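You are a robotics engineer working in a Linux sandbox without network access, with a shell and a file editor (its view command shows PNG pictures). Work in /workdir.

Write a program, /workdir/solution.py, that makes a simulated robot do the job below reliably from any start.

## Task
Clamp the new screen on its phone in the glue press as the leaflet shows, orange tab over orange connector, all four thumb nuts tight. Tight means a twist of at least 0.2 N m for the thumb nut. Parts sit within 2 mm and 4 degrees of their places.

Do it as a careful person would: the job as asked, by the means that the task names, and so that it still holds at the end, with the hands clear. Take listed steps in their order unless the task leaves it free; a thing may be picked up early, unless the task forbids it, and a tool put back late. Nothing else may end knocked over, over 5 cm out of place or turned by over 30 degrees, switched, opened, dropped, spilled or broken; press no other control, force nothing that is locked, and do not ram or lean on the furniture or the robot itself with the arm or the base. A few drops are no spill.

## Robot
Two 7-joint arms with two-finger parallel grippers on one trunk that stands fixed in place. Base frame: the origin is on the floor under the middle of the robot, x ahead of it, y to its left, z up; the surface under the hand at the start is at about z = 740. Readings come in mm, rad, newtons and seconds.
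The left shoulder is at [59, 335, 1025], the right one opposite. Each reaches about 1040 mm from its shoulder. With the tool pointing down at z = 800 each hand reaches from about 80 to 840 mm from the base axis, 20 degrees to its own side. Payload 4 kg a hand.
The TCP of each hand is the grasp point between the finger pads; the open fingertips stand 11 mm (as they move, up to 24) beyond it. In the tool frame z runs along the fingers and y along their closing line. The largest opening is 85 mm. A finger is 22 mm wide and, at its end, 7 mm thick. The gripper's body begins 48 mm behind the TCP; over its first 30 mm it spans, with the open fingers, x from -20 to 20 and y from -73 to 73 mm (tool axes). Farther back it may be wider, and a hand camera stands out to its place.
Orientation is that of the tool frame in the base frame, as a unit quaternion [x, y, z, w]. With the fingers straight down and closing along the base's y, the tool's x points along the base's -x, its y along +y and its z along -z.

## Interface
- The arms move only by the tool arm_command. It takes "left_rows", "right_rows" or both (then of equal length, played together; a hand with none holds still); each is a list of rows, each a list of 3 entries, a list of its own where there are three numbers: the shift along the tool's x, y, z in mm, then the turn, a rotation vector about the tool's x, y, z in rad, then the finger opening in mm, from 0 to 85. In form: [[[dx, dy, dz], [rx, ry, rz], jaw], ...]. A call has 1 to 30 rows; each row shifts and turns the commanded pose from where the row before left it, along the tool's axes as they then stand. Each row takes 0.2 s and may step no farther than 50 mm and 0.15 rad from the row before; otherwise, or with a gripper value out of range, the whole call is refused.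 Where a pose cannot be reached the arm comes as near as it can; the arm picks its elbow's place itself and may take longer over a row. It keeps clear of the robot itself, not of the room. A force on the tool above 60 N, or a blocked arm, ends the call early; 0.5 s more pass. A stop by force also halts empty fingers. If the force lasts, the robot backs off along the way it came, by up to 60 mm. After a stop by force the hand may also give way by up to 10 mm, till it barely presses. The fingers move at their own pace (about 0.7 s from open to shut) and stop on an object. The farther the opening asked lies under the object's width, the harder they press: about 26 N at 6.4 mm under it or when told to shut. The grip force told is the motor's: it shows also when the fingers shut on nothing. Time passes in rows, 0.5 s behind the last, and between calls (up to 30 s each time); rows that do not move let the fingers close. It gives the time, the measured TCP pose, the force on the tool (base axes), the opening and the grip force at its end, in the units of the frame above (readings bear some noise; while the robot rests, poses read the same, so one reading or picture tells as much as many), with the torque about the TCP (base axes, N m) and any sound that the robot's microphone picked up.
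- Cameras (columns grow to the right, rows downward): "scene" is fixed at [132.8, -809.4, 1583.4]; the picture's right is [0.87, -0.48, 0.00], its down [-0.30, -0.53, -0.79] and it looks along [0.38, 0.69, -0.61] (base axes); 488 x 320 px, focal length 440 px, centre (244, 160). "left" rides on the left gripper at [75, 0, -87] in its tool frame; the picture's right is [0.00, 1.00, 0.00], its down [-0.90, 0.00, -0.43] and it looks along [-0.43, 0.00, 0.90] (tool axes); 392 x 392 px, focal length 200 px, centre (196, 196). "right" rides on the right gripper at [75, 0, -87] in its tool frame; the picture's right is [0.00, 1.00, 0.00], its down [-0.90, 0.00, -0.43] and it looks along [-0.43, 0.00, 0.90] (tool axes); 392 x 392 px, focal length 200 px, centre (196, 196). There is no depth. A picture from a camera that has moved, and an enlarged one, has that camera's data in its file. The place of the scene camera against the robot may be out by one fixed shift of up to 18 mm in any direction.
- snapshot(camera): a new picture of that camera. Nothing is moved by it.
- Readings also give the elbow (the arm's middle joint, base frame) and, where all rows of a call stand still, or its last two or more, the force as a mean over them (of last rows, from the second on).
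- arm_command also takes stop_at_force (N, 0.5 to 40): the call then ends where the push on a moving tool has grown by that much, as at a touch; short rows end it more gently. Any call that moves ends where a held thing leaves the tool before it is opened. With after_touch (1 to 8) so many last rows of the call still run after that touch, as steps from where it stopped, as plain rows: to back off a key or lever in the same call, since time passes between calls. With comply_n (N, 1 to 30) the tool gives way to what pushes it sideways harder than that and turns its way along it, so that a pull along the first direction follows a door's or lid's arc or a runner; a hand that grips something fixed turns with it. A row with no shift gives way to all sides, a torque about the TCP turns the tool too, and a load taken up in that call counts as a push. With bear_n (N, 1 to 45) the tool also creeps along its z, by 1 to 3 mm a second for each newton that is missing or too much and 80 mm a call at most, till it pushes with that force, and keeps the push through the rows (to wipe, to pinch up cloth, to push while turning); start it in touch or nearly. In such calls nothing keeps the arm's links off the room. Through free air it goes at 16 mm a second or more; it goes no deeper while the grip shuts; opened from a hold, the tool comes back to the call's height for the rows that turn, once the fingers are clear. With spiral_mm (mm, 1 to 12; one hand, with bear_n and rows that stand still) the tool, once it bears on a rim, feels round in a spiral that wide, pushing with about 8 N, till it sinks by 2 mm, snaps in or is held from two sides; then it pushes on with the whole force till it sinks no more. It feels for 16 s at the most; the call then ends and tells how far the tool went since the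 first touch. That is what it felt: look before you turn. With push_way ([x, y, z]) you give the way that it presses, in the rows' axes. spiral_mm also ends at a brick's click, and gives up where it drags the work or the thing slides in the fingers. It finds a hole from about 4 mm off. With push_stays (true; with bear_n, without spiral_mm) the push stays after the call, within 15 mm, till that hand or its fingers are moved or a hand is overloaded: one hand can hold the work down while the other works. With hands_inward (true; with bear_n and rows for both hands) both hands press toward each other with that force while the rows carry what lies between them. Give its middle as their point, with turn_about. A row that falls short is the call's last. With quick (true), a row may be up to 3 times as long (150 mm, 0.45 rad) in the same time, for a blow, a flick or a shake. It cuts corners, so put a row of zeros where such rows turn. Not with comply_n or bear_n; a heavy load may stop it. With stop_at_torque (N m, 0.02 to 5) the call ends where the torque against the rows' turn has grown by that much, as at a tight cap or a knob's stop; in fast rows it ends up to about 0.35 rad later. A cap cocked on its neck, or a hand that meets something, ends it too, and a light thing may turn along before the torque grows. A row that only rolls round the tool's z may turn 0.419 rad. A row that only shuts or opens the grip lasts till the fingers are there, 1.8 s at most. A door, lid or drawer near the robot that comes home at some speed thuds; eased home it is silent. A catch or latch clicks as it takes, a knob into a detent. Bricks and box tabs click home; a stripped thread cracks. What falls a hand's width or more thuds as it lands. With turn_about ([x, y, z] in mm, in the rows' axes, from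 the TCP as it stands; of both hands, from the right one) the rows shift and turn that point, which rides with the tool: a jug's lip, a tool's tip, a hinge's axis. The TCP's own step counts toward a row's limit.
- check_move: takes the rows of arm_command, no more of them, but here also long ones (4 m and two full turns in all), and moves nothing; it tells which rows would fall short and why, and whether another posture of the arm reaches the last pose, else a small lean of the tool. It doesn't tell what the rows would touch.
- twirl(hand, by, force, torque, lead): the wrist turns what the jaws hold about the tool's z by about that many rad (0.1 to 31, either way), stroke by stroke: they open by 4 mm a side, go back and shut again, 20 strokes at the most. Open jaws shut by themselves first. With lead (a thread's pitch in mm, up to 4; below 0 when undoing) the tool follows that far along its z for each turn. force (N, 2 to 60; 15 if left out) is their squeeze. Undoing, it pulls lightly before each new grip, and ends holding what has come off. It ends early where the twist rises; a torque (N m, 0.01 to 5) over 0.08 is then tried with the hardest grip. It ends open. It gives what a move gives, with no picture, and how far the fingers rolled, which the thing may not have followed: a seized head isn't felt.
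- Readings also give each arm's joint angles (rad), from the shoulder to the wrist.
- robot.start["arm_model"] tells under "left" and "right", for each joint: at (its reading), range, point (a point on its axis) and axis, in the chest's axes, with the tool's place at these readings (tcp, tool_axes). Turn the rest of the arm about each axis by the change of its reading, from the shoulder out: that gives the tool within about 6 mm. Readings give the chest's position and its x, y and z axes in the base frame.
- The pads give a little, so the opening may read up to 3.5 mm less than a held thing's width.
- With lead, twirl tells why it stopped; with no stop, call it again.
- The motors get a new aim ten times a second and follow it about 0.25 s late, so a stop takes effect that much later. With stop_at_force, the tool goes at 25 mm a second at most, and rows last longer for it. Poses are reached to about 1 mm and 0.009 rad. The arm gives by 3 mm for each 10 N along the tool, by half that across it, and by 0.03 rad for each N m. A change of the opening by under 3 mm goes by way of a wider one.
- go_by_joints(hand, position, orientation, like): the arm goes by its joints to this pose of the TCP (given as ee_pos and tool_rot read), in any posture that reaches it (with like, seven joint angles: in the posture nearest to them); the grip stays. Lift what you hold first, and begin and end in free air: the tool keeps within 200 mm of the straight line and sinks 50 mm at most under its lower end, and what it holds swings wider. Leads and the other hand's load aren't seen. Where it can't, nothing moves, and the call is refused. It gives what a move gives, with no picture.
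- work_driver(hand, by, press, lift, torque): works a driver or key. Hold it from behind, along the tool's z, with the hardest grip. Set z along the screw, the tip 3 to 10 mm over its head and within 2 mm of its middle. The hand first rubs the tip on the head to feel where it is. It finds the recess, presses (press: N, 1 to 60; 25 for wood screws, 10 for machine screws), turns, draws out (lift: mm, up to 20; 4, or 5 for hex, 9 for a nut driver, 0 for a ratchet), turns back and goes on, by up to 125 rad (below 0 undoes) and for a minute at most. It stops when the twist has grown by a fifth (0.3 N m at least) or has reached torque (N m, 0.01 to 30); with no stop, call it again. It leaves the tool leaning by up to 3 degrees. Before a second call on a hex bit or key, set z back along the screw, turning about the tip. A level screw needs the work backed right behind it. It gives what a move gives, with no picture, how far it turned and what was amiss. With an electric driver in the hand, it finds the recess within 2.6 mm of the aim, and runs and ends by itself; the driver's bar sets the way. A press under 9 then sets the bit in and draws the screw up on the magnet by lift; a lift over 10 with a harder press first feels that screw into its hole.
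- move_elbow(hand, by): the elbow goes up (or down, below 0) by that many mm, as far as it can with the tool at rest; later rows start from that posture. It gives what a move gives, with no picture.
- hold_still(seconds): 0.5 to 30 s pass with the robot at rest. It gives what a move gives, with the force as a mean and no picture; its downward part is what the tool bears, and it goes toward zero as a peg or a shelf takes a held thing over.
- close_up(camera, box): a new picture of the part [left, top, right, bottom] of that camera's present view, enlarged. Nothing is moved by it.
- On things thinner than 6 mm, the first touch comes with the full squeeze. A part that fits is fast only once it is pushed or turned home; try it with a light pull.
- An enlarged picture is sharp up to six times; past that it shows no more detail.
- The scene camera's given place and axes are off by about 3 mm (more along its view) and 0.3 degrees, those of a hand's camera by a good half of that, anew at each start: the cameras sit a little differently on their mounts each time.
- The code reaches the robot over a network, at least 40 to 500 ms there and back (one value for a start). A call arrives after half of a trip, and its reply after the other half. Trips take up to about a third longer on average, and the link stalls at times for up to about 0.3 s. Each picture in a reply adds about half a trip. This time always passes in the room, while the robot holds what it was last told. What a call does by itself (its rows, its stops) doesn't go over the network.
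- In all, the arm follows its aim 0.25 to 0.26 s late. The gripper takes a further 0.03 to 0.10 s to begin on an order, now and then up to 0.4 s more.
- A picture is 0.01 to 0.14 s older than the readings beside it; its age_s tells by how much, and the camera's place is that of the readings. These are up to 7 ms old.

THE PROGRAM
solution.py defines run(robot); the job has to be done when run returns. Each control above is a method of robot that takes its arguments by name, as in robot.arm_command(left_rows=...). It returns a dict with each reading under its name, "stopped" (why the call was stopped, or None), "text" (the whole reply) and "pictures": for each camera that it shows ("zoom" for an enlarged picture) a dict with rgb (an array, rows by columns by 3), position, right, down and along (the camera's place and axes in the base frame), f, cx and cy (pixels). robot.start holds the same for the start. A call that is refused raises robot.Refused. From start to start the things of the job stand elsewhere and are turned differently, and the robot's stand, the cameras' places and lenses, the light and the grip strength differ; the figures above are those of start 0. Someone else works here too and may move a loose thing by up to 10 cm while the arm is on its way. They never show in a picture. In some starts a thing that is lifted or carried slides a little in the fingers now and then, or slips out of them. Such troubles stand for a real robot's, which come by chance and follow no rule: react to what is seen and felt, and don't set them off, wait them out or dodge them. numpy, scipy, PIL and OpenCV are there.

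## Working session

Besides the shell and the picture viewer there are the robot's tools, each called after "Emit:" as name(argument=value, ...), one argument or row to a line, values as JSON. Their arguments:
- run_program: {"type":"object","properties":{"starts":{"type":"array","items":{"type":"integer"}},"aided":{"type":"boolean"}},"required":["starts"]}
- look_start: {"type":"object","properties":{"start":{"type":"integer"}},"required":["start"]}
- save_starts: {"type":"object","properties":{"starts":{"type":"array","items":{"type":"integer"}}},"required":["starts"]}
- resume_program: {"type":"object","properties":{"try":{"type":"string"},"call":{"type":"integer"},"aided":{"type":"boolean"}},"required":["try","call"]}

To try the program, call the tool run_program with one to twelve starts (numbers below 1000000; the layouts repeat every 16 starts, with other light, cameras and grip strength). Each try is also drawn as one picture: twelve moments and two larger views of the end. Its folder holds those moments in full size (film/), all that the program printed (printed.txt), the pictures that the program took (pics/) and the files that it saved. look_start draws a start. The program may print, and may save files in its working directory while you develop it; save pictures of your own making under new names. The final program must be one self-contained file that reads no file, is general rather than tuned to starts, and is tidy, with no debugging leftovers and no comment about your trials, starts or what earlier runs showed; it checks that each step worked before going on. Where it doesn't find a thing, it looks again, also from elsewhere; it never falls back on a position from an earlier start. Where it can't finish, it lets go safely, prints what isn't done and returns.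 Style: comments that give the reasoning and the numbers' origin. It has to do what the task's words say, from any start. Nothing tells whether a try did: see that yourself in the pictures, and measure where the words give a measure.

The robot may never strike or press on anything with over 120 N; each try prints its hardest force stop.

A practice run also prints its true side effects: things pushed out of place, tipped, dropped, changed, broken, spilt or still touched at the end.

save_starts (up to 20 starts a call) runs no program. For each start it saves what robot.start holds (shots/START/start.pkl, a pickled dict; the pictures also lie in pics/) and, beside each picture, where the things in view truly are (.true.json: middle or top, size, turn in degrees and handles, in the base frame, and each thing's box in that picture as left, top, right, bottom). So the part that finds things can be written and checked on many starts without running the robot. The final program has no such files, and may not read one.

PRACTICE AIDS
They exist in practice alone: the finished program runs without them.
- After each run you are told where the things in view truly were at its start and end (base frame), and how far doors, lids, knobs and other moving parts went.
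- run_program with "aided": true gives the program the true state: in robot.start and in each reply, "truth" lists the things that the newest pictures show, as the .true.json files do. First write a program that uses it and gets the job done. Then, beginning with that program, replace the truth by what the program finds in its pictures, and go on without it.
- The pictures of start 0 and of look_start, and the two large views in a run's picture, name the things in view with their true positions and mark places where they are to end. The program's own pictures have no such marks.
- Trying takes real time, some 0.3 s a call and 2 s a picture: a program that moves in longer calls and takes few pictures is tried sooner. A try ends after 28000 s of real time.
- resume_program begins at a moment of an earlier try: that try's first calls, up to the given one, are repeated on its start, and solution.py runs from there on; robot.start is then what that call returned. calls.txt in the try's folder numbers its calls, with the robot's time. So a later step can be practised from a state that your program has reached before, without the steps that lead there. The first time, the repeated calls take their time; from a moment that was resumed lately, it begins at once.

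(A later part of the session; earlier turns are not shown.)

```bash
cd /workdir; cat dev/p3_arm.py
```

```text
# ------------------------------------------------------------------------------------------------
# The arms
# ------------------------------------------------------------------------------------------------

class Trouble(Exception):
    """A step has gone wrong; the bench has to be looked over before it is tried again."""


# From the arm model: the wrist lies 309.5 mm behind the TCP and at most 736 mm from the shoulder.
WRIST, REACH = 309.5, 731.0
# The roll is the tool's heading as seen from its shoulder: at pi the camera is on the far side.
# The last joint ends just short of 0 and 2 pi, and near its ends the elbow swings out.
LEAST_ROLL, MOST_ROLL = 0.55, 5.75
GIVE = 0.3  # mm a newton, along the tool
ROW_SHIFT, ROW_TURN, ROW_ROLL, CALL_ROWS = 45.0, 0.145, 0.41, 30  # inside the interface's limits


def tool_pose(position, heading, lean=(0, 0, 0)):
    """The tool pointing down, turned to a heading and then tipped by the rotation vector lean."""
    return pose_of(position, rotation(lean) @ rotation(heading * UP) @ TOOL_DOWN)


def lean_of(tool):
    axis = np.cross(-UP, tool[:3, 2])
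    sine = np.linalg.norm(axis)
    return axis * np.arctan2(sine, -tool[2, 2]) / max(sine, 1e-9)


def heading_of(tool):
    return yaw_of(rotation(-lean_of(tool)) @ tool[:3, :3] @ TOOL_DOWN)


class Arm:
    def __init__(self, robot, name):
        self.robot, self.name = robot, name
        self.side = 1 if name == 'left' else -1
        self.shoulder = np.array([60.0, 330.0 * self.side, 1025.0])
        self.read(robot.start)
        self.aim = self.pose
        self.jaw = min(self.width, 85.0)  # the opening asked for
        self.lens = robot.start['pictures'][name]
        self.camera = Camera(self.lens, self.pose)

    def read(self, reply):
        def reading(key):
            return np.array(reply[f'{self.name}_{key}'], float)

        self.pose = pose_of(reading('ee_pos'), Rotation.from_quat(reading('tool_rot')).as_matrix())
        self.width = float(reading('grip_width'))
        self.force, self.torque = reading('contact_force'), reading('wrist_torque')
        self.elbow = reading('elbow')
        # The last joint tells the roll roughly, but without doubt about whole turns.
        rough = np.pi - self.side * reading('joint angles')[6]
        self.roll = rough + wrapped(self.roll_at(self.pose) - rough)

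    def bearing(self, position):
        return np.arctan2(position[1] - self.shoulder[1], position[0] - self.shoulder[0])

    def roll_at(self, tool):
        return (heading_of(tool) - self.bearing(tool[:3, 3])) % (2 * np.pi)

    def stretch(self, tool):
        """The distance from shoulder to wrist."""
        return np.linalg.norm(tool[:3, 3] - WRIST * tool[:3, 2] - self.shoulder)

    def within_reach(self, tool):
        """The pose, tipped about the TCP towards the shoulder as far as the arm's length asks."""
        if self.stretch(tool) <= REACH:
            return tool
        home, back = self.shoulder - tool[:3, 3], -tool[:3, 2]
        distance = np.linalg.norm(home)
        allowed = (distance ** 2 + WRIST ** 2 - REACH ** 2) / (2 * distance * WRIST)
        excess = np.arccos(back @ home / distance) - np.arccos(min(allowed, 1))
        axis = np.cross(back, home)
        return pose_of(tool[:3, 3], rotation(axis / np.linalg.norm(axis) * excess) @ tool[:3, :3])

    def play(self, changes, **options):
        """Runs rows of six numbers each. Returns why they were stopped, or None."""
        rows = [[list(map(float, c[:3])), list(map(float, c[3:])), float(self.jaw)] for c in changes]
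        for first in range(0, len(rows), CALL_ROWS):
            options[f'{self.name}_rows'] = rows[first:first + CALL_ROWS]
            reply = self.robot.arm_command(**options)
            self.read(reply)
            self.follow_aim(changes[first:first + CALL_ROWS], reply['stopped'])
            if 'bear_n' in options:  # the commanded pose has crept along
                self.aim = raised(self.aim, self.pose[2, 3] - self.aim[2, 3] - self.force[2] * GIVE)
            if reply['stopped']:
                return reply['stopped']
        return None

    def follow_aim(self, changes, stopped):
        """Rows move the commanded pose, which no reading tells. The tool comes to rest about
        0.4 mm from it, anew after each move, so a running mean of that error estimates it."""
        def distance(aim):
            return np.linalg.norm(change_between(aim, self.pose) * (1, 1, 1, 100, 100, 100))

        way = []
        for change in changes:
            way += [nudged(self.aim, share * change) for share in np.linspace(0, 1, 21)]
            self.aim = way[-1]
        if stopped:  # it then lies on the rows' line, as far along as the tool got
            self.aim = min(way, key=distance)
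        if distance(self.aim) > 4:
            self.aim = self.pose
        elif np.any(changes) and not stopped and np.linalg.norm(self.force) < 3:
            self.aim = nudged(self.aim, change_between(self.aim, self.pose) / 4)

    def way_to(self, goal, step):
        """Rows along the straight line to a pose, rolling the way that the last joint allows."""
        start, end = self.aim[:3, 3], goal[:3, 3]
        roll = self.roll + wrapped(self.roll_at(self.aim) - self.roll)
        headings = self.bearing(start) + roll, self.bearing(end) + self.roll_at(goal)
        count = int(np.linalg.norm(end - start) / step) + 1
        while True:
            stages = zip(*[np.linspace(a, b, count + 1)[1:] for a, b in (
                (start, end), headings, (lean_of(self.aim), lean_of(goal)))])
            poses = [self.aim] + [self.within_reach(tool_pose(*stage)) for stage in stages]
            changes = np.array([change_between(a, b) for a, b in zip(poses, poses[1:])])
            turn = max(np.linalg.norm(changes[:, 3:], axis=1).max(), np.ptp(headings) / count)
            if turn <= ROW_TURN:
                return changes
            count = max(count + 1, int(count * turn / ROW_TURN))

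    def move(self, goal):
        """Goes through free air."""
        stopped = self.play(self.way_to(goal, ROW_SHIFT))
        if stopped:
            raise Trouble(f'the {self.name} arm was {stopped}')
        if np.linalg.norm(self.pose[:3, 3] - goal[:3, 3]) > 12:
            raise Trouble(f'the {self.name} arm has fallen short')

    def feel(self, goal, step=5.0, force=6.0):
        """Goes until it touches something, and tells whether it did. A stop comes 0.25 s late and
        the arm gives by 1 mm for 3 N, so each mm of the step adds some 4 N to the touch."""
        return self.play(self.way_to(goal, step), stop_at_force=force) is not None

    def rise(self, height):
        self.move(raised(self.aim, height))

    def touch_down(self, depth, force=3.0):
        """Sinks slowly by so much at most, and tells whether it touched something."""
        return self.feel(raised(self.aim, -depth), step=1, force=force)

    def settle(self, goal, points, tolerance):
        """Goes to the goal again and again, until it comes to rest with the points (in the tool's
        frame) within the tolerance of where the goal has them; heights count less. The joints
        stop in steps, so each time the tool leans a hair differently, which brings other steps."""
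        for attempt in range(24):
            off = (carry(self.pose, points) - carry(goal, points)) * (1, 1, 0.4)
            if np.linalg.norm(off, axis=1).max() < tolerance * (1 + attempt / 24):
                return
            lean = 0.003 * np.array([np.cos(2.4 * attempt), np.sin(2.4 * attempt), 0])
            self.feel(nudged(goal, (0, 0, 0, *lean)), force=3)

    def turning(self, axis, angle, step):
        """Rows that turn the tool clockwise, as seen from above, about a pose's vertical."""
        upright = np.linalg.norm(lean_of(self.pose)) < 0.02
        count = int(abs(angle) / min(step, ROW_ROLL if upright else ROW_TURN)) + 1
        if upright and apart(self.pose, axis) < 1:  # a pure roll may be faster than other rows
            return [np.array([0, 0, 0, 0, 0, angle / count])] * count
        count = max(count, int(abs(angle) / ROW_TURN) + 1)
        pivot = pose_of(axis[:3, 3])
        turned = pivot @ level_pose(yaw=-angle / count) @ inverse(pivot) @ self.aim
        return [change_between(self.aim, turned)] * count

    def free_turn(self, axis):
        """How far the tool can turn clockwise about a pose's vertical."""
        pivot = pose_of(axis[:3, 3])
        for angle in np.arange(0, self.roll - LEAST_ROLL, 0.05):
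            if self.stretch(pivot @ level_pose(yaw=-angle) @ inverse(pivot) @ self.pose) > REACH:
                return angle
        return self.roll - LEAST_ROLL

    def raise_elbow(self):
        """The elbow drifts outward in some moves, where it could meet the wall; this brings it
        back to the top of its circle about the line from shoulder to wrist."""
        line = self.pose[:3, 3] - WRIST * self.pose[:3, 2] - self.shoulder
        line /= np.linalg.norm(line)
        spoke = self.elbow - self.shoulder
        spoke -= (spoke @ line) * line
        sag = np.linalg.norm(spoke) * np.hypot(*line[:2]) - spoke[2]
        if sag > 0.25 * np.linalg.norm(spoke):
            self.read(self.robot.move_elbow(hand=self.name, by=float(sag)))

    def set_jaw(self, opening):
        self.jaw = float(np.clip(opening, 0, 85))
        self.play([np.zeros(6)])

    def look(self, points):
        """A close-up that takes in these points."""
        local = carry(inverse(self.pose @ self.camera.mount), points)
        pixels = local[:, :2] / np.maximum(local[:, 2:], 1) * self.lens['f']
        pixels += self.lens['cx'], self.lens['cy']
        whole = len(self.lens['rgb'])
        size = np.clip(np.ptp(pixels, axis=0).max(), whole / 6, whole)  # sharp up to six times
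        corner = np.clip((pixels.min(0) + pixels.max(0) - size) / 2, 0, whole - size)
        return self.close_up([*corner, *(corner + size)])

    def close_up(self, box):
        reply = self.robot.close_up(camera=self.name, box=[float(v) for v in box])
        picture = reply['pictures']['zoom']
        self.camera.note(picture, self.pose)
        return View(picture, self.camera, self.width)
```

```bash
cd /workdir; cat dev/p4_plan.py
```

```text
# ------------------------------------------------------------------------------------------------
# What is known of the bench
# ------------------------------------------------------------------------------------------------

# Doubts about a pose, along and about the part's own axes.
ANY_POSE = (8, 8, 5, 0.1, 0.1, 0.1)
LYING_FLAT = (8, 8, 0.02, 1e-4, 1e-4, 0.1)
SEEN = 0.55  # a part counts as seen where this share of its edges fits


class Bench:
    def __init__(self):
        self.table = 740.0  # roughly; a touch on the press tells it exactly
        self.press = self.board = None
        self.loose, self.placed = [], []
        self.room = self.bare = None  # maps: distance from tall things, and from all but bare bench

    @property
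    def parts(self):
        return [part for part in (self.press, self.board) if part] + self.loose + self.placed

    @property
    def top(self):
        """The height of the highest thing that a hand has to pass over."""
        return max(part.top for part in self.parts)

    def on_press(self, height, stud=(0, 0)):
        return self.press.pose @ level_pose(*stud, height)

    def place(self, part):
        self.loose.remove(part)
        self.placed.append(part)

    def missing(self):
        """The kinds of which fewer parts are known than the job needs."""
        known = [part.kind for part in self.loose + self.placed]
        return [kind for kind, count in NEEDED.items() if known.count(kind) < count]

    def surface_under(self, kind, pose):
        """The height at which a part would lie flat at this place."""
        under = [part for part in (self.board, self.press, *self.placed)
                 if part and not part.kind.round and part.beside(pose[:3, 3])[0] < 0]
        if not under:
            return self.table
        if under[-1] is self.board and kind in (PHONE, SCREEN):
            return self.table + PEDESTAL_HEIGHT
        below = under[-1]  # what is not yet in the phone lies on its rim
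        return below.pose[2, 3] + (MOULD_FLOOR if below.kind is MOULD else below.kind.size[2])

    def locate(self, kind, views, guess, reach, margin=0.08):
        """Fits a part's pose, and returns it with the share of edges that fit. The part is taken
        to lie flat, which is the more exact fit, unless a free pose does better by the margin."""
        # A round part's turn is free, so the grips tried can be parallel to the press's sides.
        yaw = yaw_of(self.press.pose if kind.round else guess)
        flat = level_pose(*guess[:2, 3], self.surface_under(kind, guess), yaw)
        flat, flat_share = fit(kind, views, flat, LYING_FLAT, reach)
        # The phone's rim confuses the screen's edges too much to tell its height.
        on_phone = kind is SCREEN and self.placed and apart(flat, self.press.pose) < 6
        if flat_share > 1 - margin or on_phone:
            return flat, flat_share
        free, free_share = fit(kind, views, level_pose(*guess[:3, 3], yaw), ANY_POSE, reach)
        sunk = Part(kind, free).corners()[:, 2].min() < self.table - 3
        better = free_share > flat_share + margin and not sunk
        return (free, free_share) if better else (flat, flat_share)

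    def find_press(self, views):
        for _, guess in search(PRESS, views, self.table + BASE_HEIGHT)[:3]:
            pose, share = fit(PRESS, views, guess, LYING_FLAT, 5)
            if share > 0.1:
                # The leaflet shows the orange ends at the right, which is towards -y.
                self.press = Part(PRESS, pose @ level_pose(yaw=np.pi * (pose[1, 0] > 0)))
                return

    def find_loose(self, views):
        """Looks for each part that isn't known, large ones first: the orange tab would pass for a
        buffer and the plate's knob for a nut, but they lie inside the outlines found before."""
        if not self.board:
            for score, guess in search(BOARD, views, self.table)[:1]:
                if score > 0.6:
                    self.board = Part(BOARD, fit(BOARD, views, guess, LYING_FLAT)[0])
        for kind in self.missing():
            if kind.round and self.room is None:
                self.draw_maps(views)
            heights = [self.table, self.table + PEDESTAL_HEIGHT][::-1 if kind in (PHONE, SCREEN) else 1]
            if self.placed:  # it may have fallen on the stack
                heights.append(self.surface_under(kind, self.press.pose))
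            for height in heights:
                if kind in self.missing():
                    self.find(kind, views, height)
        if self.room is None:
            self.draw_maps(views)

    def find(self, kind, views, height):
        for score, guess in search(kind, views, height):
            if score < 0.45 or kind not in self.missing():
                break
            if not self.taken(kind, guess):
                best = sorted(views, key=lambda view: -self.sees(view, Part(kind, guess)))[:3]
                pose, share = self.locate(kind, best, guess, 6, margin=0.4)
                if share > 0.45 and not self.taken(kind, pose):
                    self.loose.append(Part(kind, pose))

    @staticmethod
    def sees(view, part):
        """How well a view shows a part: how much of it, and how near."""
        return view.shows(view.project(part.corners())).mean() - apart(view.pose, part.pose) / 1000

    def taken(self, kind, pose):
        """Whether what seems a part at this pose is rather a piece of something known."""
        if kind.round and look_up(self.room, pose[:3, 3]) < -10:
            return True
        for other in self.loose + self.placed:
            if other.kind is kind or (other.kind is PLATE and kind is NUT):
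                if apart(other.pose, pose) < 0.8 * kind.size[1]:
                    return True
            elif other.kind in (PHONE, SCREEN) and (kind.round or other in self.loose):
                if other.beside(pose[:3, 3])[0] < 3:
                    return True
        return False

    def draw_maps(self, views):
        """All that is neither blue bench, dark floor nor a known part is taken to be tall: the
        wall, the leaflet on its stand, the rack, and whatever no view shows."""
        def distance_from(area):
            return cv2.distanceTransform(1 - area.astype(np.uint8), cv2.DIST_L2, 3)

        rgb, points = top_view(views, self.table), map_points(self.table)
        lit = rgb.max(-1) > 0.25
        blue = likeness('blue', rgb) > 0.5
        strange = lit & ~blue | (rgb.max(-1) == 0)
        for part in self.parts:
            strange &= part.beside(points)[0] > 12
        tall = cv2.morphologyEx(strange.astype(np.uint8), cv2.MORPH_CLOSE, np.ones((5, 5)))
        tall = cv2.morphologyEx(tall, cv2.MORPH_OPEN, np.ones((33, 33)))  # wider than a nut
        self.room = distance_from(tall) - distance_from(1 - tall)
        self.bare = distance_from(cv2.medianBlur((~(lit & blue)).astype(np.uint8), 5))

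    def free_spot(self, kind):
        """A clear place in front of the robot, where both hands reach straight down."""
        spots = np.array(list(product(range(380, 640, 10), range(-200, 210, 10), [self.table])))
        gaps = np.min([part.beside(spots)[0] for part in self.parts] + [look_up(self.bare, spots)], 0)
        gaps = np.minimum(gaps, np.hypot(*kind.size[:2]) / 2 + 45)
        best = np.argmax(gaps - 0.02 * np.linalg.norm(spots - (540, 0, self.table), axis=1))
        return level_pose(*spots[best], yaw_of(self.press.pose))

    def around(self, part, pose):
        """What a hand must keep off when it holds the part at this pose. The stack that the part
        lies on is no such thing: its layers are made to be gripped where they lie."""
        gaps = {other: other.beside(pose[:3, 3])[0] for other in self.parts if other is not part}
        return [other for other, gap in gaps.items()
                if gap < 100 and not (gap < 0 and other in self.placed)]

    def crowding(self, points, obstacles):
        """The cost of having the hand's points where they are; infinite if they touch a thing."""
        gaps = np.array([part.clearance(points) for part in obstacles]
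                        + [4 * (points[:, 2].min() - self.table + 2)])
        if gaps.min() < 1:
            return np.inf
        tall = look_up(self.room, points).min()
        return 0.08 * (np.maximum(6 - gaps, 0) ** 2).sum() + 0.05 * max(25 - tall, 0)


# ------------------------------------------------------------------------------------------------
# Choosing hand and grip. Costs only rank the choices; 1 is about as bad as a lean of 8 degrees.
# ------------------------------------------------------------------------------------------------

FINGER_ROOM = 10.0  # the fingers come and go with 5 mm to spare on each side
WORKING_LEAN, MOST_LEAN = np.radians([20, 30])  # at the press, and to fetch a part from far out
FIRST_SWING = 0.7   # a nut is set on with room to turn it by twice this angle


@lru_cache(maxsize=None)
def holds(kind, most_lean):
    """The ways to grip a kind of part, as (cost, the tool's pose in the part's frame). The tool
    may lean about the line along which its fingers close, so that the pads stay upright."""
    by_middle = kind.round or kind is PLATE  # a round thing is gripped, from any side
    headings = np.arange(0, 2 * np.pi, np.pi / 12) if by_middle else (0, np.pi)
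    leans = np.arange(0 if by_middle else -most_lean, most_lean + 0.01, np.radians(5))
    shifts = (0, -4, 4) if by_middle else (0, -10, 10, -20, 20)
    ways = []
    for heading, lean, shift, lift in product(headings, leans, shifts, (0, 1.2)[:2 - kind.round]):
        # The height sets the fingertips' lower corner at kind.tips.
        height = tip_reach(kind.grip) * np.cos(lean) + FINGER_HALF_WIDTH * abs(np.sin(lean))
        # A leaning pad meets the part nearer to that corner; half of this is made up for.
        slant = (height - 5) * np.tan(lean) / 2
        if by_middle and abs(shift - slant) > 7:
            continue
        hold = tool_pose((shift + slant, 0, kind.tips + lift + height), 0, (0, lean, 0))
        cost = 7 * abs(lean) + abs(shift) * (0.12 if by_middle else 0.03) + lift
        ways.append((cost, level_pose(yaw=heading) @ hold))
    return ways


def awkwardness(arm, tool, slack=0):
    """The cost of a pose for an arm; infinite where the arm doesn't get there."""
    over_the_middle = -arm.side * tool[1, 3]
    short = arm.stretch(raised(tool, 15)) - (REACH - 3)  # each mm of it tips the tool by 0.2 degrees
    if short > slack or over_the_middle > 220 or not LEAST_ROLL <= arm.roll_at(tool) <= MOST_ROLL:
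        return np.inf
    inward = -tool[:2, 2] @ (tool[:2, 3] - arm.shoulder[:2]) / apart(tool, pose_of(arm.shoulder))
    # An inward lean swings the elbow out.
    return 0.002 * over_the_middle + 10 * max(inward, 0) + 0.4 * max(short, 0)


def rolled(arm, pose, hold, roll):
    """A round part's pose, turned about the vertical so that the tool that holds it has this roll."""
    turn = rotation((roll - arm.roll_at(pose @ hold)) * UP)
    return pose_of(pose[:3, 3], turn @ pose[:3, :3])


@dataclass
class Plan:
    cost: float
    arm: Arm
    part: Part
    hold: np.ndarray  # the tool's pose in the part's frame
    goal: np.ndarray  # the part's pose at the end


def best_plan(bench, arms, part, goal, start=None, obstacles=()):
    """The easiest way to bring a part to a goal with one grip, or None."""
    kind, options = part.kind, []
    start = part.pose if start is None else start
    onto_press = goal[2, 3] > bench.table + 1
    swing = FIRST_SWING if kind is NUT and onto_press else 0
    for arm, (cost, hold) in product(arms, holds(kind, WORKING_LEAN if onto_press else MOST_LEAN)):
        pick = start @ hold
        cost += awkwardness(arm, pick, slack=12)
        if cost == np.inf:
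            continue
        if kind.round:  # with the camera on the far side, a lean is outward
            ends = [rolled(arm, goal, hold, np.pi + swing)]
            cost += np.inf if arm.stretch(rolled(arm, goal, hold, np.pi - swing) @ hold) > REACH else 0
        else:
            ends = [goal @ level_pose(yaw=yaw) for yaw in np.arange(0, 6, kind.period)]
        for end in ends:
            rolls = arm.roll, arm.roll_at(pick), arm.roll_at(end @ hold)
            # The orange end is best seen from the camera's side, the tool's +x.
            seen_badly = kind in (PHONE, SCREEN) and hold[0, 0] < 0
            total = cost + awkwardness(arm, end @ hold) + 0.1 * abs(np.diff(rolls)).sum() + seen_badly
            options.append(Plan(total, arm, part, hold, end))

    # Clearance takes long to work out, so only for plans that can still win.
    points = hand_points(kind.grip + FINGER_ROOM, kind.grip)
    at_start, at_goal = [bench.around(part, pose) + list(obstacles) for pose in (start, goal)]
    best = None
    for plan in sorted(options, key=lambda plan: plan.cost):
        if plan.cost >= (best.cost if best else np.inf):
            break
        plan.cost += bench.crowding(carry(start @ plan.hold, points), at_start)
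        if plan.cost < (best.cost if best else np.inf):
            plan.cost += bench.crowding(carry(plan.goal @ plan.hold, points), at_goal)
        if plan.cost < (best.cost if best else np.inf):
            best = plan
    return best


def fingertip_at(arm, point, heading):
    """The tool's pose with its shut fingertips at a point, leaning as far as the reach asks."""
    tool = tool_pose(point + tip_reach(0) * UP, heading)
    for _ in range(2):
        tool = arm.within_reach(tool)
        tips = carry(tool, [(x, y, tip_reach(0)) for x in (-11, 11) for y in (-7.5, 7.5)])
        tool = shifted(tool, point - (*tips[:, :2].mean(0), tips[:, 2].min()))
    return tool


def best_pull(bench, arm, part):
    """For a flat part that lies too far out to be gripped: how to draw it nearer with the shut
    fingertips behind one of its sides. Returns the tool's first pose and the way, or None."""
    length, width, _ = part.kind.size
    outline = filled(block((-length / 2, length / 2), (-width / 2, width / 2), (1.5, 1.5)), 4)
    others = [other for other in bench.parts if other is not part]
    spot, home = bench.free_spot(part.kind), pose_of(arm.shoulder)
    choices = []
    for side_middle in np.array([(length, 0, 0), (-length, 0, 0), (0, width, 0), (0, -width, 0)]) / 2:
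        behind = carry(part.pose, side_middle)
        out = (behind - part.pose[:3, 3]) * (1, 1, 0) / np.linalg.norm(side_middle)
        headings = yaw_of(part.pose) + np.arange(4) * np.pi / 2
        heading = min(headings, key=lambda h: abs(wrapped(h - arm.bearing(behind) - np.pi)))
        # The fingertips are 11 mm to their side, and come down with 6 mm to spare.
        first = fingertip_at(arm, behind + 17 * out + 2 * UP, heading)
        for way in range(0, 100, 6):
            moved = shifted(part.pose, -way * out)
            gain = apart(part.pose, home) - apart(moved, home)
            if (gain < 0 or min(other.clearance(carry(moved, outline)) for other in others) < 2 or
                    bench.crowding(carry(shifted(first, -way * out), hand_points(0, 0)), others) > 9):
                break
            if gain > 5:  # best is a place where it can be gripped, else the nearest
                plan = best_plan(bench, [arm], part, spot, start=moved)
                choices.append((plan.cost + way / 100 if plan else 100 - gain / 10, first, -way * out))
    return min(choices, key=lambda choice: choice[0])[1:] if choices else None
```

```bash
cd /workdir; cat dev/p5_job.py
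```

```text
# ------------------------------------------------------------------------------------------------
# The job
# ------------------------------------------------------------------------------------------------

FIRM, LIGHT = 9.0, 3.5  # the opening asked lies this far under a part's width: 26 N and about 10 N
SNUG, TIGHT = 0.12, 0.30  # N m. The task asks for 0.2, and the torque reading is good to 0.03.
# Where to try next, along and across the press, when a part doesn't go in.
RETRIES = [(0, 0), (0, 0), (0.5, 0), (-0.5, 0), (0, 0.5), (0, -0.5)]


class Job:
    def __init__(self, robot):
        self.robot = robot
        self.arms = self.left, self.right = Arm(robot, 'left'), Arm(robot, 'right')
        self.bench = Bench()
        self.active = None  # the arm that is out over the bench
        self.carrying = None  # the plan for the part in its fingers
        self.surveys = 0

    # ---- Getting about -------------------------------------------------------------------------

    def park(self, arm):
        """Up and in, before the arm's own shoulder: clear of the other arm's ground."""
        spot = (390, 370, 1000) if arm is self.left else (350, -480, 1000)
        if apart(arm.pose, pose_of(spot)) > 30:
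            roll = np.clip(arm.roll, 1.0, 5.3)
            self.travel(arm, tool_pose(spot, arm.bearing(spot) + roll))

    def use(self, arm):
        if self.active is not arm:
            self.park(self.right if arm is self.left else self.left)
            self.active = arm

    def travel(self, arm, goal, hang=60.0):
        """Goes to a pose, or straight above it, at a height where all that hangs so far under the
        TCP clears the things on the bench."""
        height = (self.bench.top if self.bench.press else 900) + hang
        if arm.pose[2, 3] < height - 3:
            arm.rise(height - arm.pose[2, 3])
        arm.move(raised(goal, max(height - goal[2, 3], 0)))
        arm.raise_elbow()

    # ---- Looking the bench over ----------------------------------------------------------------

    def survey(self):
        """Pictures of the whole bench from 390 mm above it. Each new survey is made from other
        places, so that what was hidden or lay in a glare shows."""
        forward, aside = [(0, 0), (45, -60), (-70, 40)][self.surveys % 3]
        self.surveys += 1
        stations = [(self.left, 335), (self.left, 40), (self.right, -255)]
        views = []
        for arm, y in stations[::-1] if self.active is self.right else stations:
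            self.use(arm)
            arm.jaw = 60.0
            self.travel(arm, tool_pose((590 + forward, y + aside, 1040), 1.5 * np.pi))
            # The upper half of the picture is free of fingers and looks nearly straight down.
            views += [arm.close_up((left, 0, left + 220, 220)) for left in (0, 172)]
        return views

    def rivet_views(self, arm):
        """Close-ups of the press from three sides, at three heights."""
        self.use(arm)
        press, views = self.bench.press, []
        stands = [(1.2, 125, -25), (3.1, 110, 0), (5.0, 140, 25)]
        for roll, height, aside in stands[::-1] if arm.roll > np.pi else stands:
            spot = press.pose[:3, 3] + height * UP
            tool = arm.within_reach(tool_pose(spot, arm.bearing(spot) + roll))
            self.travel(arm, nudged(tool, (-45, aside, 0, 0, 0, 0)))
            views.append(arm.look(press.corners(5)))
        return views

    def touch(self, arm, spot, heading):
        """The height of the surface at a spot, felt with shut fingers that start above it."""
        tool = fingertip_at(arm, spot, heading)
        if arm.feel(raised(tool, 5)):
            arm.rise(4)
        if not arm.touch_down(20):
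            raise Trouble('the press is not where it was seen')
        return min(carry(arm.pose, body.reshape(-1, 3))[:, 2].min() for body in finger_bodies(0))

    def touch_press(self, arm):
        """The height of the press's base: a picture alone can't tell it from a shift of the
        camera along its view."""
        spot = self.bench.press.pose[:3, 3]
        heading = arm.bearing(spot) + arm.roll
        arm.jaw = 0.0
        self.travel(arm, fingertip_at(arm, spot, heading))
        return self.touch(arm, spot, heading)

    def calibrate(self):
        """Finds how both cameras sit on their hands, and the press's exact place, from its rivets."""
        press = self.bench.press
        views = self.rivet_views(self.right) + self.rivet_views(self.left)
        height = self.touch_press(self.left)
        self.bench.table = height - BASE_HEIGHT
        guess = raised(press.pose, height - press.pose[2, 3])
        sightings = []
        for view in views:
            seen_at, _ = fit(PRESS, [view], guess, (3, 3, 3, 0.005, 0.005, 0.02), 5)
            sightings.append(sight(RIVET_EDGES, view, seen_at, 1.0))

        def misses(changes):
            for arm, change in zip(self.arms, changes[3:].reshape(2, 6)):
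                arm.camera.mount = nudged(NOMINAL_MOUNT, change)
            press.pose = guess @ level_pose(changes[0], changes[1], 0, changes[2])
            return np.concatenate([sighting.misses(press.pose) for sighting in sightings])

        # The cameras are said to be off by some 2 mm and 0.2 degrees.
        spread = np.r_[5, 5, 0.03, np.tile([1.5, 1.5, 1.5, 0.004, 0.004, 0.004], 2)]
        left_over = misses(robust_solve(misses, spread, 0.25, np.zeros(15)))
        if (abs(left_over) < 0.5).sum() < 0.4 * len(views) * len(RIVET_EDGES.points):
            raise Trouble('the rivets of the press are not seen well')

    def get_bearings(self):
        views = self.survey()
        self.bench.find_press(views)
        if not self.bench.press:
            raise Trouble('the press is not found')
        self.calibrate()
        self.bench.find_loose(views)

    def look_again(self):
        self.bench.loose = []
        self.bench.find_loose(self.survey())

    # ---- Picking up ----------------------------------------------------------------------------

    def pick(self, plan, goal):
        """Grips the plan's part after two looks at it. Returns the plan as it was carried out, or
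        None if the first look shows that this hand can't bring it to the goal."""
        arm, part, bench = plan.arm, plan.part, self.bench
        kind = part.kind
        self.use(arm)
        arm.jaw = kind.grip + FINGER_ROOM
        self.travel(arm, part.pose @ plan.hold)
        views = [arm.look(part.corners(15))]
        part.pose, share = bench.locate(kind, views, part.pose, 8)
        if share < SEEN:
            raise Trouble(f'the {kind.name} is no longer where it was')
        plan = best_plan(bench, [arm], part, goal)
        if plan is None:
            return None
        if np.linalg.norm(change_between(arm.pose, part.pose @ plan.hold)[3:]) > 0.05:
            self.travel(arm, part.pose @ plan.hold)

        if arm.feel(raised(part.pose @ plan.hold, kind.size[2] + 4)):
            raise Trouble(f'something is in the way to the {kind.name}')
        views.append(arm.look(part.corners(6)))
        before = part.pose
        part.pose, share = bench.locate(kind, views, before, 2.5)
        if fit(kind, views[-1:], part.pose, (0.3, 0.3, 0.3, 0.003, 0.003, 0.003), 1.5)[1] < SEEN:
            raise Trouble(f'the {kind.name} has been moved')
        grip = part.pose @ plan.hold
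        if arm.feel(grip, step=3, force=4):
            if arm.pose[2, 3] > grip[2, 3] + 2.5:
                raise Trouble(f'a finger has met something beside the {kind.name}')
            grip = raised(grip, arm.pose[2, 3] - grip[2, 3] + 1)
        arm.settle(grip, [(0, 0, 0)], 0.5 if kind is SCREEN else 0.8)
        if kind is SCREEN:  # fingers that shut at full pace ride up over so thin an edge
            arm.set_jaw(kind.grip + 2)
            arm.set_jaw(kind.grip - LIGHT)
        arm.set_jaw(kind.grip - FIRM)
        self.check_grip(arm, kind)
        plan.hold = inverse(part.pose) @ arm.pose
        self.carrying = plan
        return plan

    @staticmethod
    def check_grip(arm, kind):
        # The pads give, so the opening may read up to 3.5 mm less than the part's width.
        if not -4 < arm.width - kind.grip < 2:
            raise Trouble(f'the {kind.name} is not in the fingers')

    # ---- Putting in place ----------------------------------------------------------------------

    def measure_hold(self, plan, height=None):
        """Looks how the part sits in the fingers. Its height is given where it rests on something."""
        arm, kind = plan.arm, plan.part.kind
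        self.check_grip(arm, kind)
        view = arm.look(Part(kind, arm.pose @ inverse(plan.hold)).corners(5))
        guess = view.tool @ inverse(plan.hold)
        # The pads fix it across them; it can slide along them and tip about the closing line.
        spread = np.array([2, 2, 1.5, 0.02, 0.02, 0.03] if kind.round or kind is PLATE else
                          [3, 0.7, 1.5, 0.005, 0.05, 0.01])
        if height is not None:
            guess, spread[2] = raised(guess, height - guess[2, 3]), 0.1
        pose, share = fit(kind, [view], guess, spread, 4)
        if share < SEEN:
            raise Trouble(f'the {kind.name} has slipped in the fingers')
        plan.hold = inverse(pose) @ view.tool

    def height_over_goal(self, plan):
        return (plan.arm.pose @ inverse(plan.hold))[2, 3] - plan.goal[2, 3]

    def line_up(self, plan, height, offset=(0, 0), tolerance=0.5):
        """Brings the held part to a height over its goal."""
        arm, kind = plan.arm, plan.part.kind
        tool = raised(plan.goal @ level_pose(*offset), height) @ plan.hold
        if arm.feel(tool):
            self.check_grip(arm, kind)
        ends = [(0, 0, 0)] if kind.round else [(-50, 0, 0), (50, 0, 0)]
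        arm.settle(tool, carry(inverse(plan.hold), ends), tolerance)

    def bring_over(self, plan, entry):
        """Carries the part to just over the height at which it meets its guides. It is measured
        in the fingers after the way there, and again after the way down."""
        arm, kind = plan.arm, plan.part.kind
        self.travel(arm, plan.goal @ plan.hold, hang=plan.hold[2, 3] + 14)
        self.measure_hold(plan)
        if arm.feel(raised(plan.goal, entry + 3) @ plan.hold):
            self.check_grip(arm, kind)
            raise Trouble(f'the {kind.name} has met something on its way down')
        self.measure_hold(plan)

    def lower(self, plan, entry):
        """Lowers the part until it rests at its goal; lifts it and tries again if it sits up."""
        arm, kind = plan.arm, plan.part.kind
        for offset in RETRIES:
            self.line_up(plan, entry + 1.2, offset)
            if not arm.touch_down(3.7):
                # It is in its guides now, where it may rub a little.
                arm.feel(raised(arm.aim, -self.height_over_goal(plan) - 3), step=1.5, force=6)
            self.check_grip(arm, kind)
            height = self.height_over_goal(plan)
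            if height < 1.5:
                return
            arm.feel(raised(arm.aim, max(entry + 2 - height, 1)))
            self.measure_hold(plan)
        raise Trouble(f'the {kind.name} does not go into its place')

    def let_go(self, plan):
        """Opens, draws back, and looks whether the part lies at its goal."""
        arm, part, kind = plan.arm, plan.part, plan.part.kind
        part.pose = arm.pose @ inverse(plan.hold)
        arm.set_jaw(kind.grip + FINGER_ROOM - 2)
        self.carrying = None
        arm.rise(kind.size[2] + 8)
        view = arm.look(part.corners(5))
        # The phone's rim confuses the screen's edges too much to tell its height.
        spread = (2, 2, 0.1, 1e-3, 1e-3, 0.03) if kind is SCREEN else (2, 2, 0.7, 0.01, 0.01, 0.03)
        pose, share = fit(kind, [view], plan.goal, spread, 3)
        if share < SEEN:
            raise Trouble(f'the {kind.name} is not seen in its place')
        part.pose = pose
        off = change_between(plan.goal, pose)
        return np.hypot(*off[:2]) < 1.7 and abs(off[2]) < 1.5 and np.linalg.norm(off[3:]) < 0.03

    def pull_nearer(self, part):
        arm = min(self.arms, key=lambda arm: apart(part.pose, pose_of(arm.shoulder)))
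        pull = None if part.kind.round or part.kind is PLATE else best_pull(self.bench, arm, part)
        if pull is None:
            raise Trouble(f'the {part.kind.name} cannot be gripped where it lies')
        first, way = pull
        self.use(arm)
        arm.jaw = 0.0
        self.travel(arm, first)
        if arm.feel(first):
            raise Trouble(f'there is no room behind the {part.kind.name}')
        if arm.feel(shifted(first, way * (1 + 6 / np.linalg.norm(way))), step=3):
            raise Trouble(f'the {part.kind.name} does not slide')
        arm.move(shifted(arm.aim, -3 * way / np.linalg.norm(way)))
        part.pose = shifted(part.pose, way)

    def set_aside(self, part):
        """Moves a part towards a clear place from which either hand can take it."""
        spot = self.bench.free_spot(part.kind)
        plan = best_plan(self.bench, self.arms, part, spot)
        if plan is None:
            return self.pull_nearer(part)
        plan = self.pick(plan, spot)
        if plan:
            self.bring_over(plan, 0)
            self.lower(plan, 0)
            self.let_go(plan)

    def take(self, kind, goal):
        """Grips the loose part of this kind that is easiest to bring to the goal."""
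        for _ in range(6):
            parts = [part for part in self.bench.loose if part.kind is kind]
            parts = [part for part in parts if apart(part.pose, goal) < 20] or parts  # one in the way
            if not parts:
                raise Trouble(f'no {kind.name} is found')
            plans = [best_plan(self.bench, self.arms, part, goal) for part in parts]
            if not any(plans):
                self.set_aside(parts[0])
            elif self.pick(min(filter(None, plans), key=lambda plan: plan.cost), goal):
                return self.carrying
        raise Trouble(f'the {kind.name} cannot be brought to its place')

    def put(self, kind, goal, entry):
        """Puts a part at a goal, where it meets its guides at the height entry above it."""
        for _ in range(3):
            plan = self.take(kind, goal)
            self.bring_over(plan, entry)
            self.lower(plan, entry)
            if self.let_go(plan):
                return self.bench.place(plan.part)
        raise Trouble(f'the {kind.name} does not lie right')

    def put_screen(self):
        """The fingertips stop on the phone's rim, so the screen drops the last 2 mm. It has half
        a millimetre to spare on each side; if it stays on the rim, it is taken and set anew."""
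        for _ in range(4):
            plan = self.take(SCREEN, self.on_layer(PHONE, SCREEN_LEVEL))
            self.look_at_phone(plan)
            plan.goal = self.on_layer(PHONE, SCREEN_LEVEL)
            self.bring_over(plan, 14)  # there its edges are still seen apart from the phone's
            plan.arm.feel(raised(plan.goal, 4) @ plan.hold)
            plan.arm.touch_down(8)
            self.check_grip(plan.arm, SCREEN)
            self.line_up(plan, self.height_over_goal(plan) + 0.4, tolerance=0.22)
            if self.let_go(plan) and self.seated(plan):
                plan.part.pose = plan.goal
                return self.bench.place(plan.part)
        raise Trouble('the screen does not drop into the phone')

    def look_at_phone(self, plan):
        """The phone has some play in the mould, and may have shifted since it was last seen."""
        arm, phone = plan.arm, self.layer(PHONE)
        beside = level_pose(-70 * np.sign(plan.hold[0, 0])) @ plan.hold
        self.travel(arm, plan.goal @ beside, hang=plan.hold[2, 3] + 14)
        view = arm.look(phone.corners())
        view.hide(Part(SCREEN, view.tool @ inverse(plan.hold)).corners(3))
        pose, share = fit(PHONE, [view], phone.pose, LYING_FLAT, 3)
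        # This look is from farther off than the first, so it counts only if it differs clearly.
        if share > SEEN and abs(Part(PHONE, pose).corners() - phone.corners()).max() > 0.35:
            phone.pose = pose

    def seated(self, plan):
        """Feels at two opposite corners whether an edge of the screen rides on the phone's rim,
        which is 1.3 mm high."""
        arm, top = plan.arm, raised(plan.goal, SCREEN.size[2])
        arm.set_jaw(0)
        for corner in ((36, 12, 0), (-36, -12, 0)):
            height = self.touch(arm, carry(top, corner), heading_of(plan.goal @ plan.hold))
            arm.rise(5)
            print('HEIGHT', height - top[2, 3])
            if height > top[2, 3] + 0.65:
                return False
        return True

    def clear_round_press(self, plate):
        """Sets aside the small parts that would be hard to get at once the plate is on."""
        for part in [part for part in self.bench.loose if part.kind.round]:
            if plate.beside(part.pose[:3, 3])[0] < 45:
                spot = self.bench.free_spot(part.kind)
                now, later = [best_plan(self.bench, self.arms, part, spot, obstacles=more) for more in ([], [plate])]
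                if now and (later is None or later.cost > now.cost + 1):
                    self.set_aside(part)

    # ---- The nuts ------------------------------------------------------------------------------

    def start_nut(self, stud):
        """Sets a nut on a stud and turns it until it has taken the thread."""
        goal = self.bench.on_press(STUD_HEIGHT, stud)
        plan = self.take(NUT, goal)
        arm = plan.arm
        self.bring_over(plan, 2)
        for offset in RETRIES:
            # The stud's tip centres the nut, so it is lined up while it is still clear of that.
            self.line_up(plan, 3.5, offset)
            arm.touch_down(self.height_over_goal(plan) + 3)
            self.check_grip(arm, NUT)
            turn = arm.turning(goal, min(arm.free_turn(goal), 2.5), ROW_TURN)
            arm.play([np.zeros(6)] * 2 + turn, bear_n=4, push_way=list(-arm.pose[2, :3]))
            if self.holds_fast(arm):
                break
            arm.rise(5 - self.height_over_goal(plan))
            self.measure_hold(plan)
        else:
            raise Trouble('a thumb nut does not take the thread')
        arm.set_jaw(NUT.grip + FINGER_ROOM)
        self.carrying = None
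        plan.part.pose = goal
        self.bench.place(plan.part)

    def holds_fast(self, arm):
        """A nut that is on the thread stays down under a light pull."""
        height = arm.pose[2, 3]
        arm.feel(raised(arm.aim, 5), step=1, force=7)
        self.check_grip(arm, NUT)
        return arm.pose[2, 3] < height + 1.8

    def turning_grip(self, nut):
        """The arm, lean and range of rolls that give the longest strokes about a nut's axis."""
        choices = []
        for arm, lean in product(self.arms, (0, WORKING_LEAN)):
            height = tip_reach(NUT.grip) * np.cos(lean) + FINGER_HALF_WIDTH * np.sin(lean)
            hold = tool_pose((0, 0, height), 0, (0, lean, 0))
            rolls = [roll for roll in np.linspace(LEAST_ROLL + 0.01, MOST_ROLL - 0.01, 53)
                     if awkwardness(arm, rolled(arm, nut.pose, hold, roll) @ hold) < 1]
            if rolls:
                merit = np.ptp(rolls) + 0.05 * (arm is self.active) - 0.1 * lean
                choices.append((merit, arm, hold, max(rolls), np.ptp(rolls)))
        if not choices:
            raise Trouble('a stud is out of reach')
        return max(choices, key=lambda choice: choice[0])[1:]

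    def tighten(self, nut, torque):
        """Turns a nut stroke by stroke until it resists with the torque. Returns how far it went."""
        arm, hold, first, sweep = self.turning_grip(nut)
        fast = torque < TIGHT
        if not fast:
            first, sweep = min(first, np.pi + 0.75), min(sweep, 1.5)
        self.use(arm)
        arm.jaw = NUT.grip + FINGER_ROOM
        self.travel(arm, rolled(arm, nut.pose, hold, first) @ hold)
        if arm.feel(rolled(arm, nut.pose, hold, first) @ hold):
            raise Trouble('the fingers do not get round a thumb nut')
        turned = 0.0
        while turned < 2 * np.pi * 11:  # the thread above a buffer is 8 turns long
            arm.settle(rolled(arm, nut.pose, hold, first) @ hold, [(0, 0, 0)], 0.5)
            arm.set_jaw(NUT.grip - (6 if fast else FIRM))
            self.check_grip(arm, NUT)
            roll = arm.roll
            stopped = arm.play(arm.turning(nut.pose, sweep, ROW_ROLL if fast else 0.06), stop_at_torque=torque)
            twist, stroke = arm.torque[2], roll - arm.roll
            turned += stroke
            nut.pose = raised(nut.pose, -PITCH * stroke / (2 * np.pi))
            arm.set_jaw(NUT.grip + FINGER_ROOM)
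            if stopped:
                return turned
            arm.play(arm.turning(nut.pose, -stroke, ROW_ROLL))
        raise Trouble('a thumb nut turns without getting tight')

    # ---- The whole -----------------------------------------------------------------------------

    def layer(self, kind):
        return next(part for part in self.bench.placed if part.kind is kind)

    def on_layer(self, kind, level):
        """The place for a layer, aimed at the one below it as that was seen to lie."""
        below, press = self.layer(kind).pose, self.bench.press.pose
        turn = np.pi * (below[:2, 0] @ press[:2, 0] < 0)  # the mould may lie either way round
        return level_pose(*below[:2, 3], press[2, 3] + level, yaw_of(below) + turn)

    def steps(self):
        """The leaflet's steps, as (what is done, how)."""
        bench = self.bench
        yield 'look the bench over', self.get_bearings
        yield 'mould into the press', lambda: self.put(MOULD, bench.on_press(0), GUIDE_HEIGHT)
        yield 'phone into the mould', lambda: self.put(PHONE, self.on_layer(MOULD, PHONE_LEVEL), MOULD.size[2] - MOULD_FLOOR)
        yield 'screen onto the phone', self.put_screen
        yield 'pad onto the screen', lambda: self.put(PAD, self.on_layer(SCREEN, PAD_LEVEL), 0)
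        yield 'make room round the press', lambda: self.clear_round_press(Part(PLATE, bench.on_press(PLATE_LEVEL)))
        yield 'plate onto the studs', lambda: self.put(PLATE, bench.on_press(PLATE_LEVEL), STUD_HEIGHT - PLATE_LEVEL)
        # The studs farthest from the right arm come first, while there is a choice of parts.
        studs = sorted(STUDS, key=lambda stud: (-stud[1], stud[0]))
        for stud in studs:
            yield 'buffer onto a stud', lambda stud=stud: self.put(BUFFER, bench.on_press(BUFFER_LEVEL, stud), STUD_HEIGHT - BUFFER_LEVEL)
        for stud in studs:
            yield 'nut onto a stud', lambda stud=stud: self.start_nut(stud)
        for torque in (SNUG, TIGHT, TIGHT):
            for stud in STUDS:
                yield 'tighten', lambda stud=stud, torque=torque: print('turned', self.tighten(self.nut_on(stud), torque))

    def nut_on(self, stud):
        return min((part for part in self.bench.placed if part.kind is NUT),
                   key=lambda nut: apart(nut.pose, self.bench.on_press(0, stud)))

    def free_hand(self):
        """Sets down on the bench what the hand still holds, and opens it."""
        arm, plan, self.carrying = self.active, self.carrying, None
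        if plan and arm.width > arm.jaw + 3:
            spot = self.bench.free_spot(plan.part.kind)
            tool = rolled(arm, spot, plan.hold, np.pi) @ plan.hold
            self.travel(arm, tool)
            arm.feel(raised(tool, -5), step=3, force=4)
        if arm:
            arm.set_jaw(arm.width + FINGER_ROOM - 2)

    def attempt(self, name, step):
        """Does a step, looking the bench over anew after each mishap. Tells whether it is done."""
        for failures in range(6):
            try:
                if failures:
                    self.free_hand()
                    if self.bench.room is not None:
                        self.look_again()
                step()
                return True
            except (Trouble, self.robot.Refused) as trouble:
                print(f'{name}: {trouble}')
        return False

    def withdraw(self):
        self.free_hand()
        for arm in self.arms:
            self.park(arm)


def run(robot):
    job = Job(robot)
    steps = list(job.steps())
    while steps and job.attempt(*steps[0]):
        steps.pop(0)
    try:
        job.withdraw()
    except (Trouble, robot.Refused) as trouble:
        print(f'The hands may not be clear: {trouble}')
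    if steps:
        print('Not done: ' + '; '.join(name for name, _ in steps))
    else:
        print('The screen is clamped on its phone, with all four thumb nuts tight.')
```

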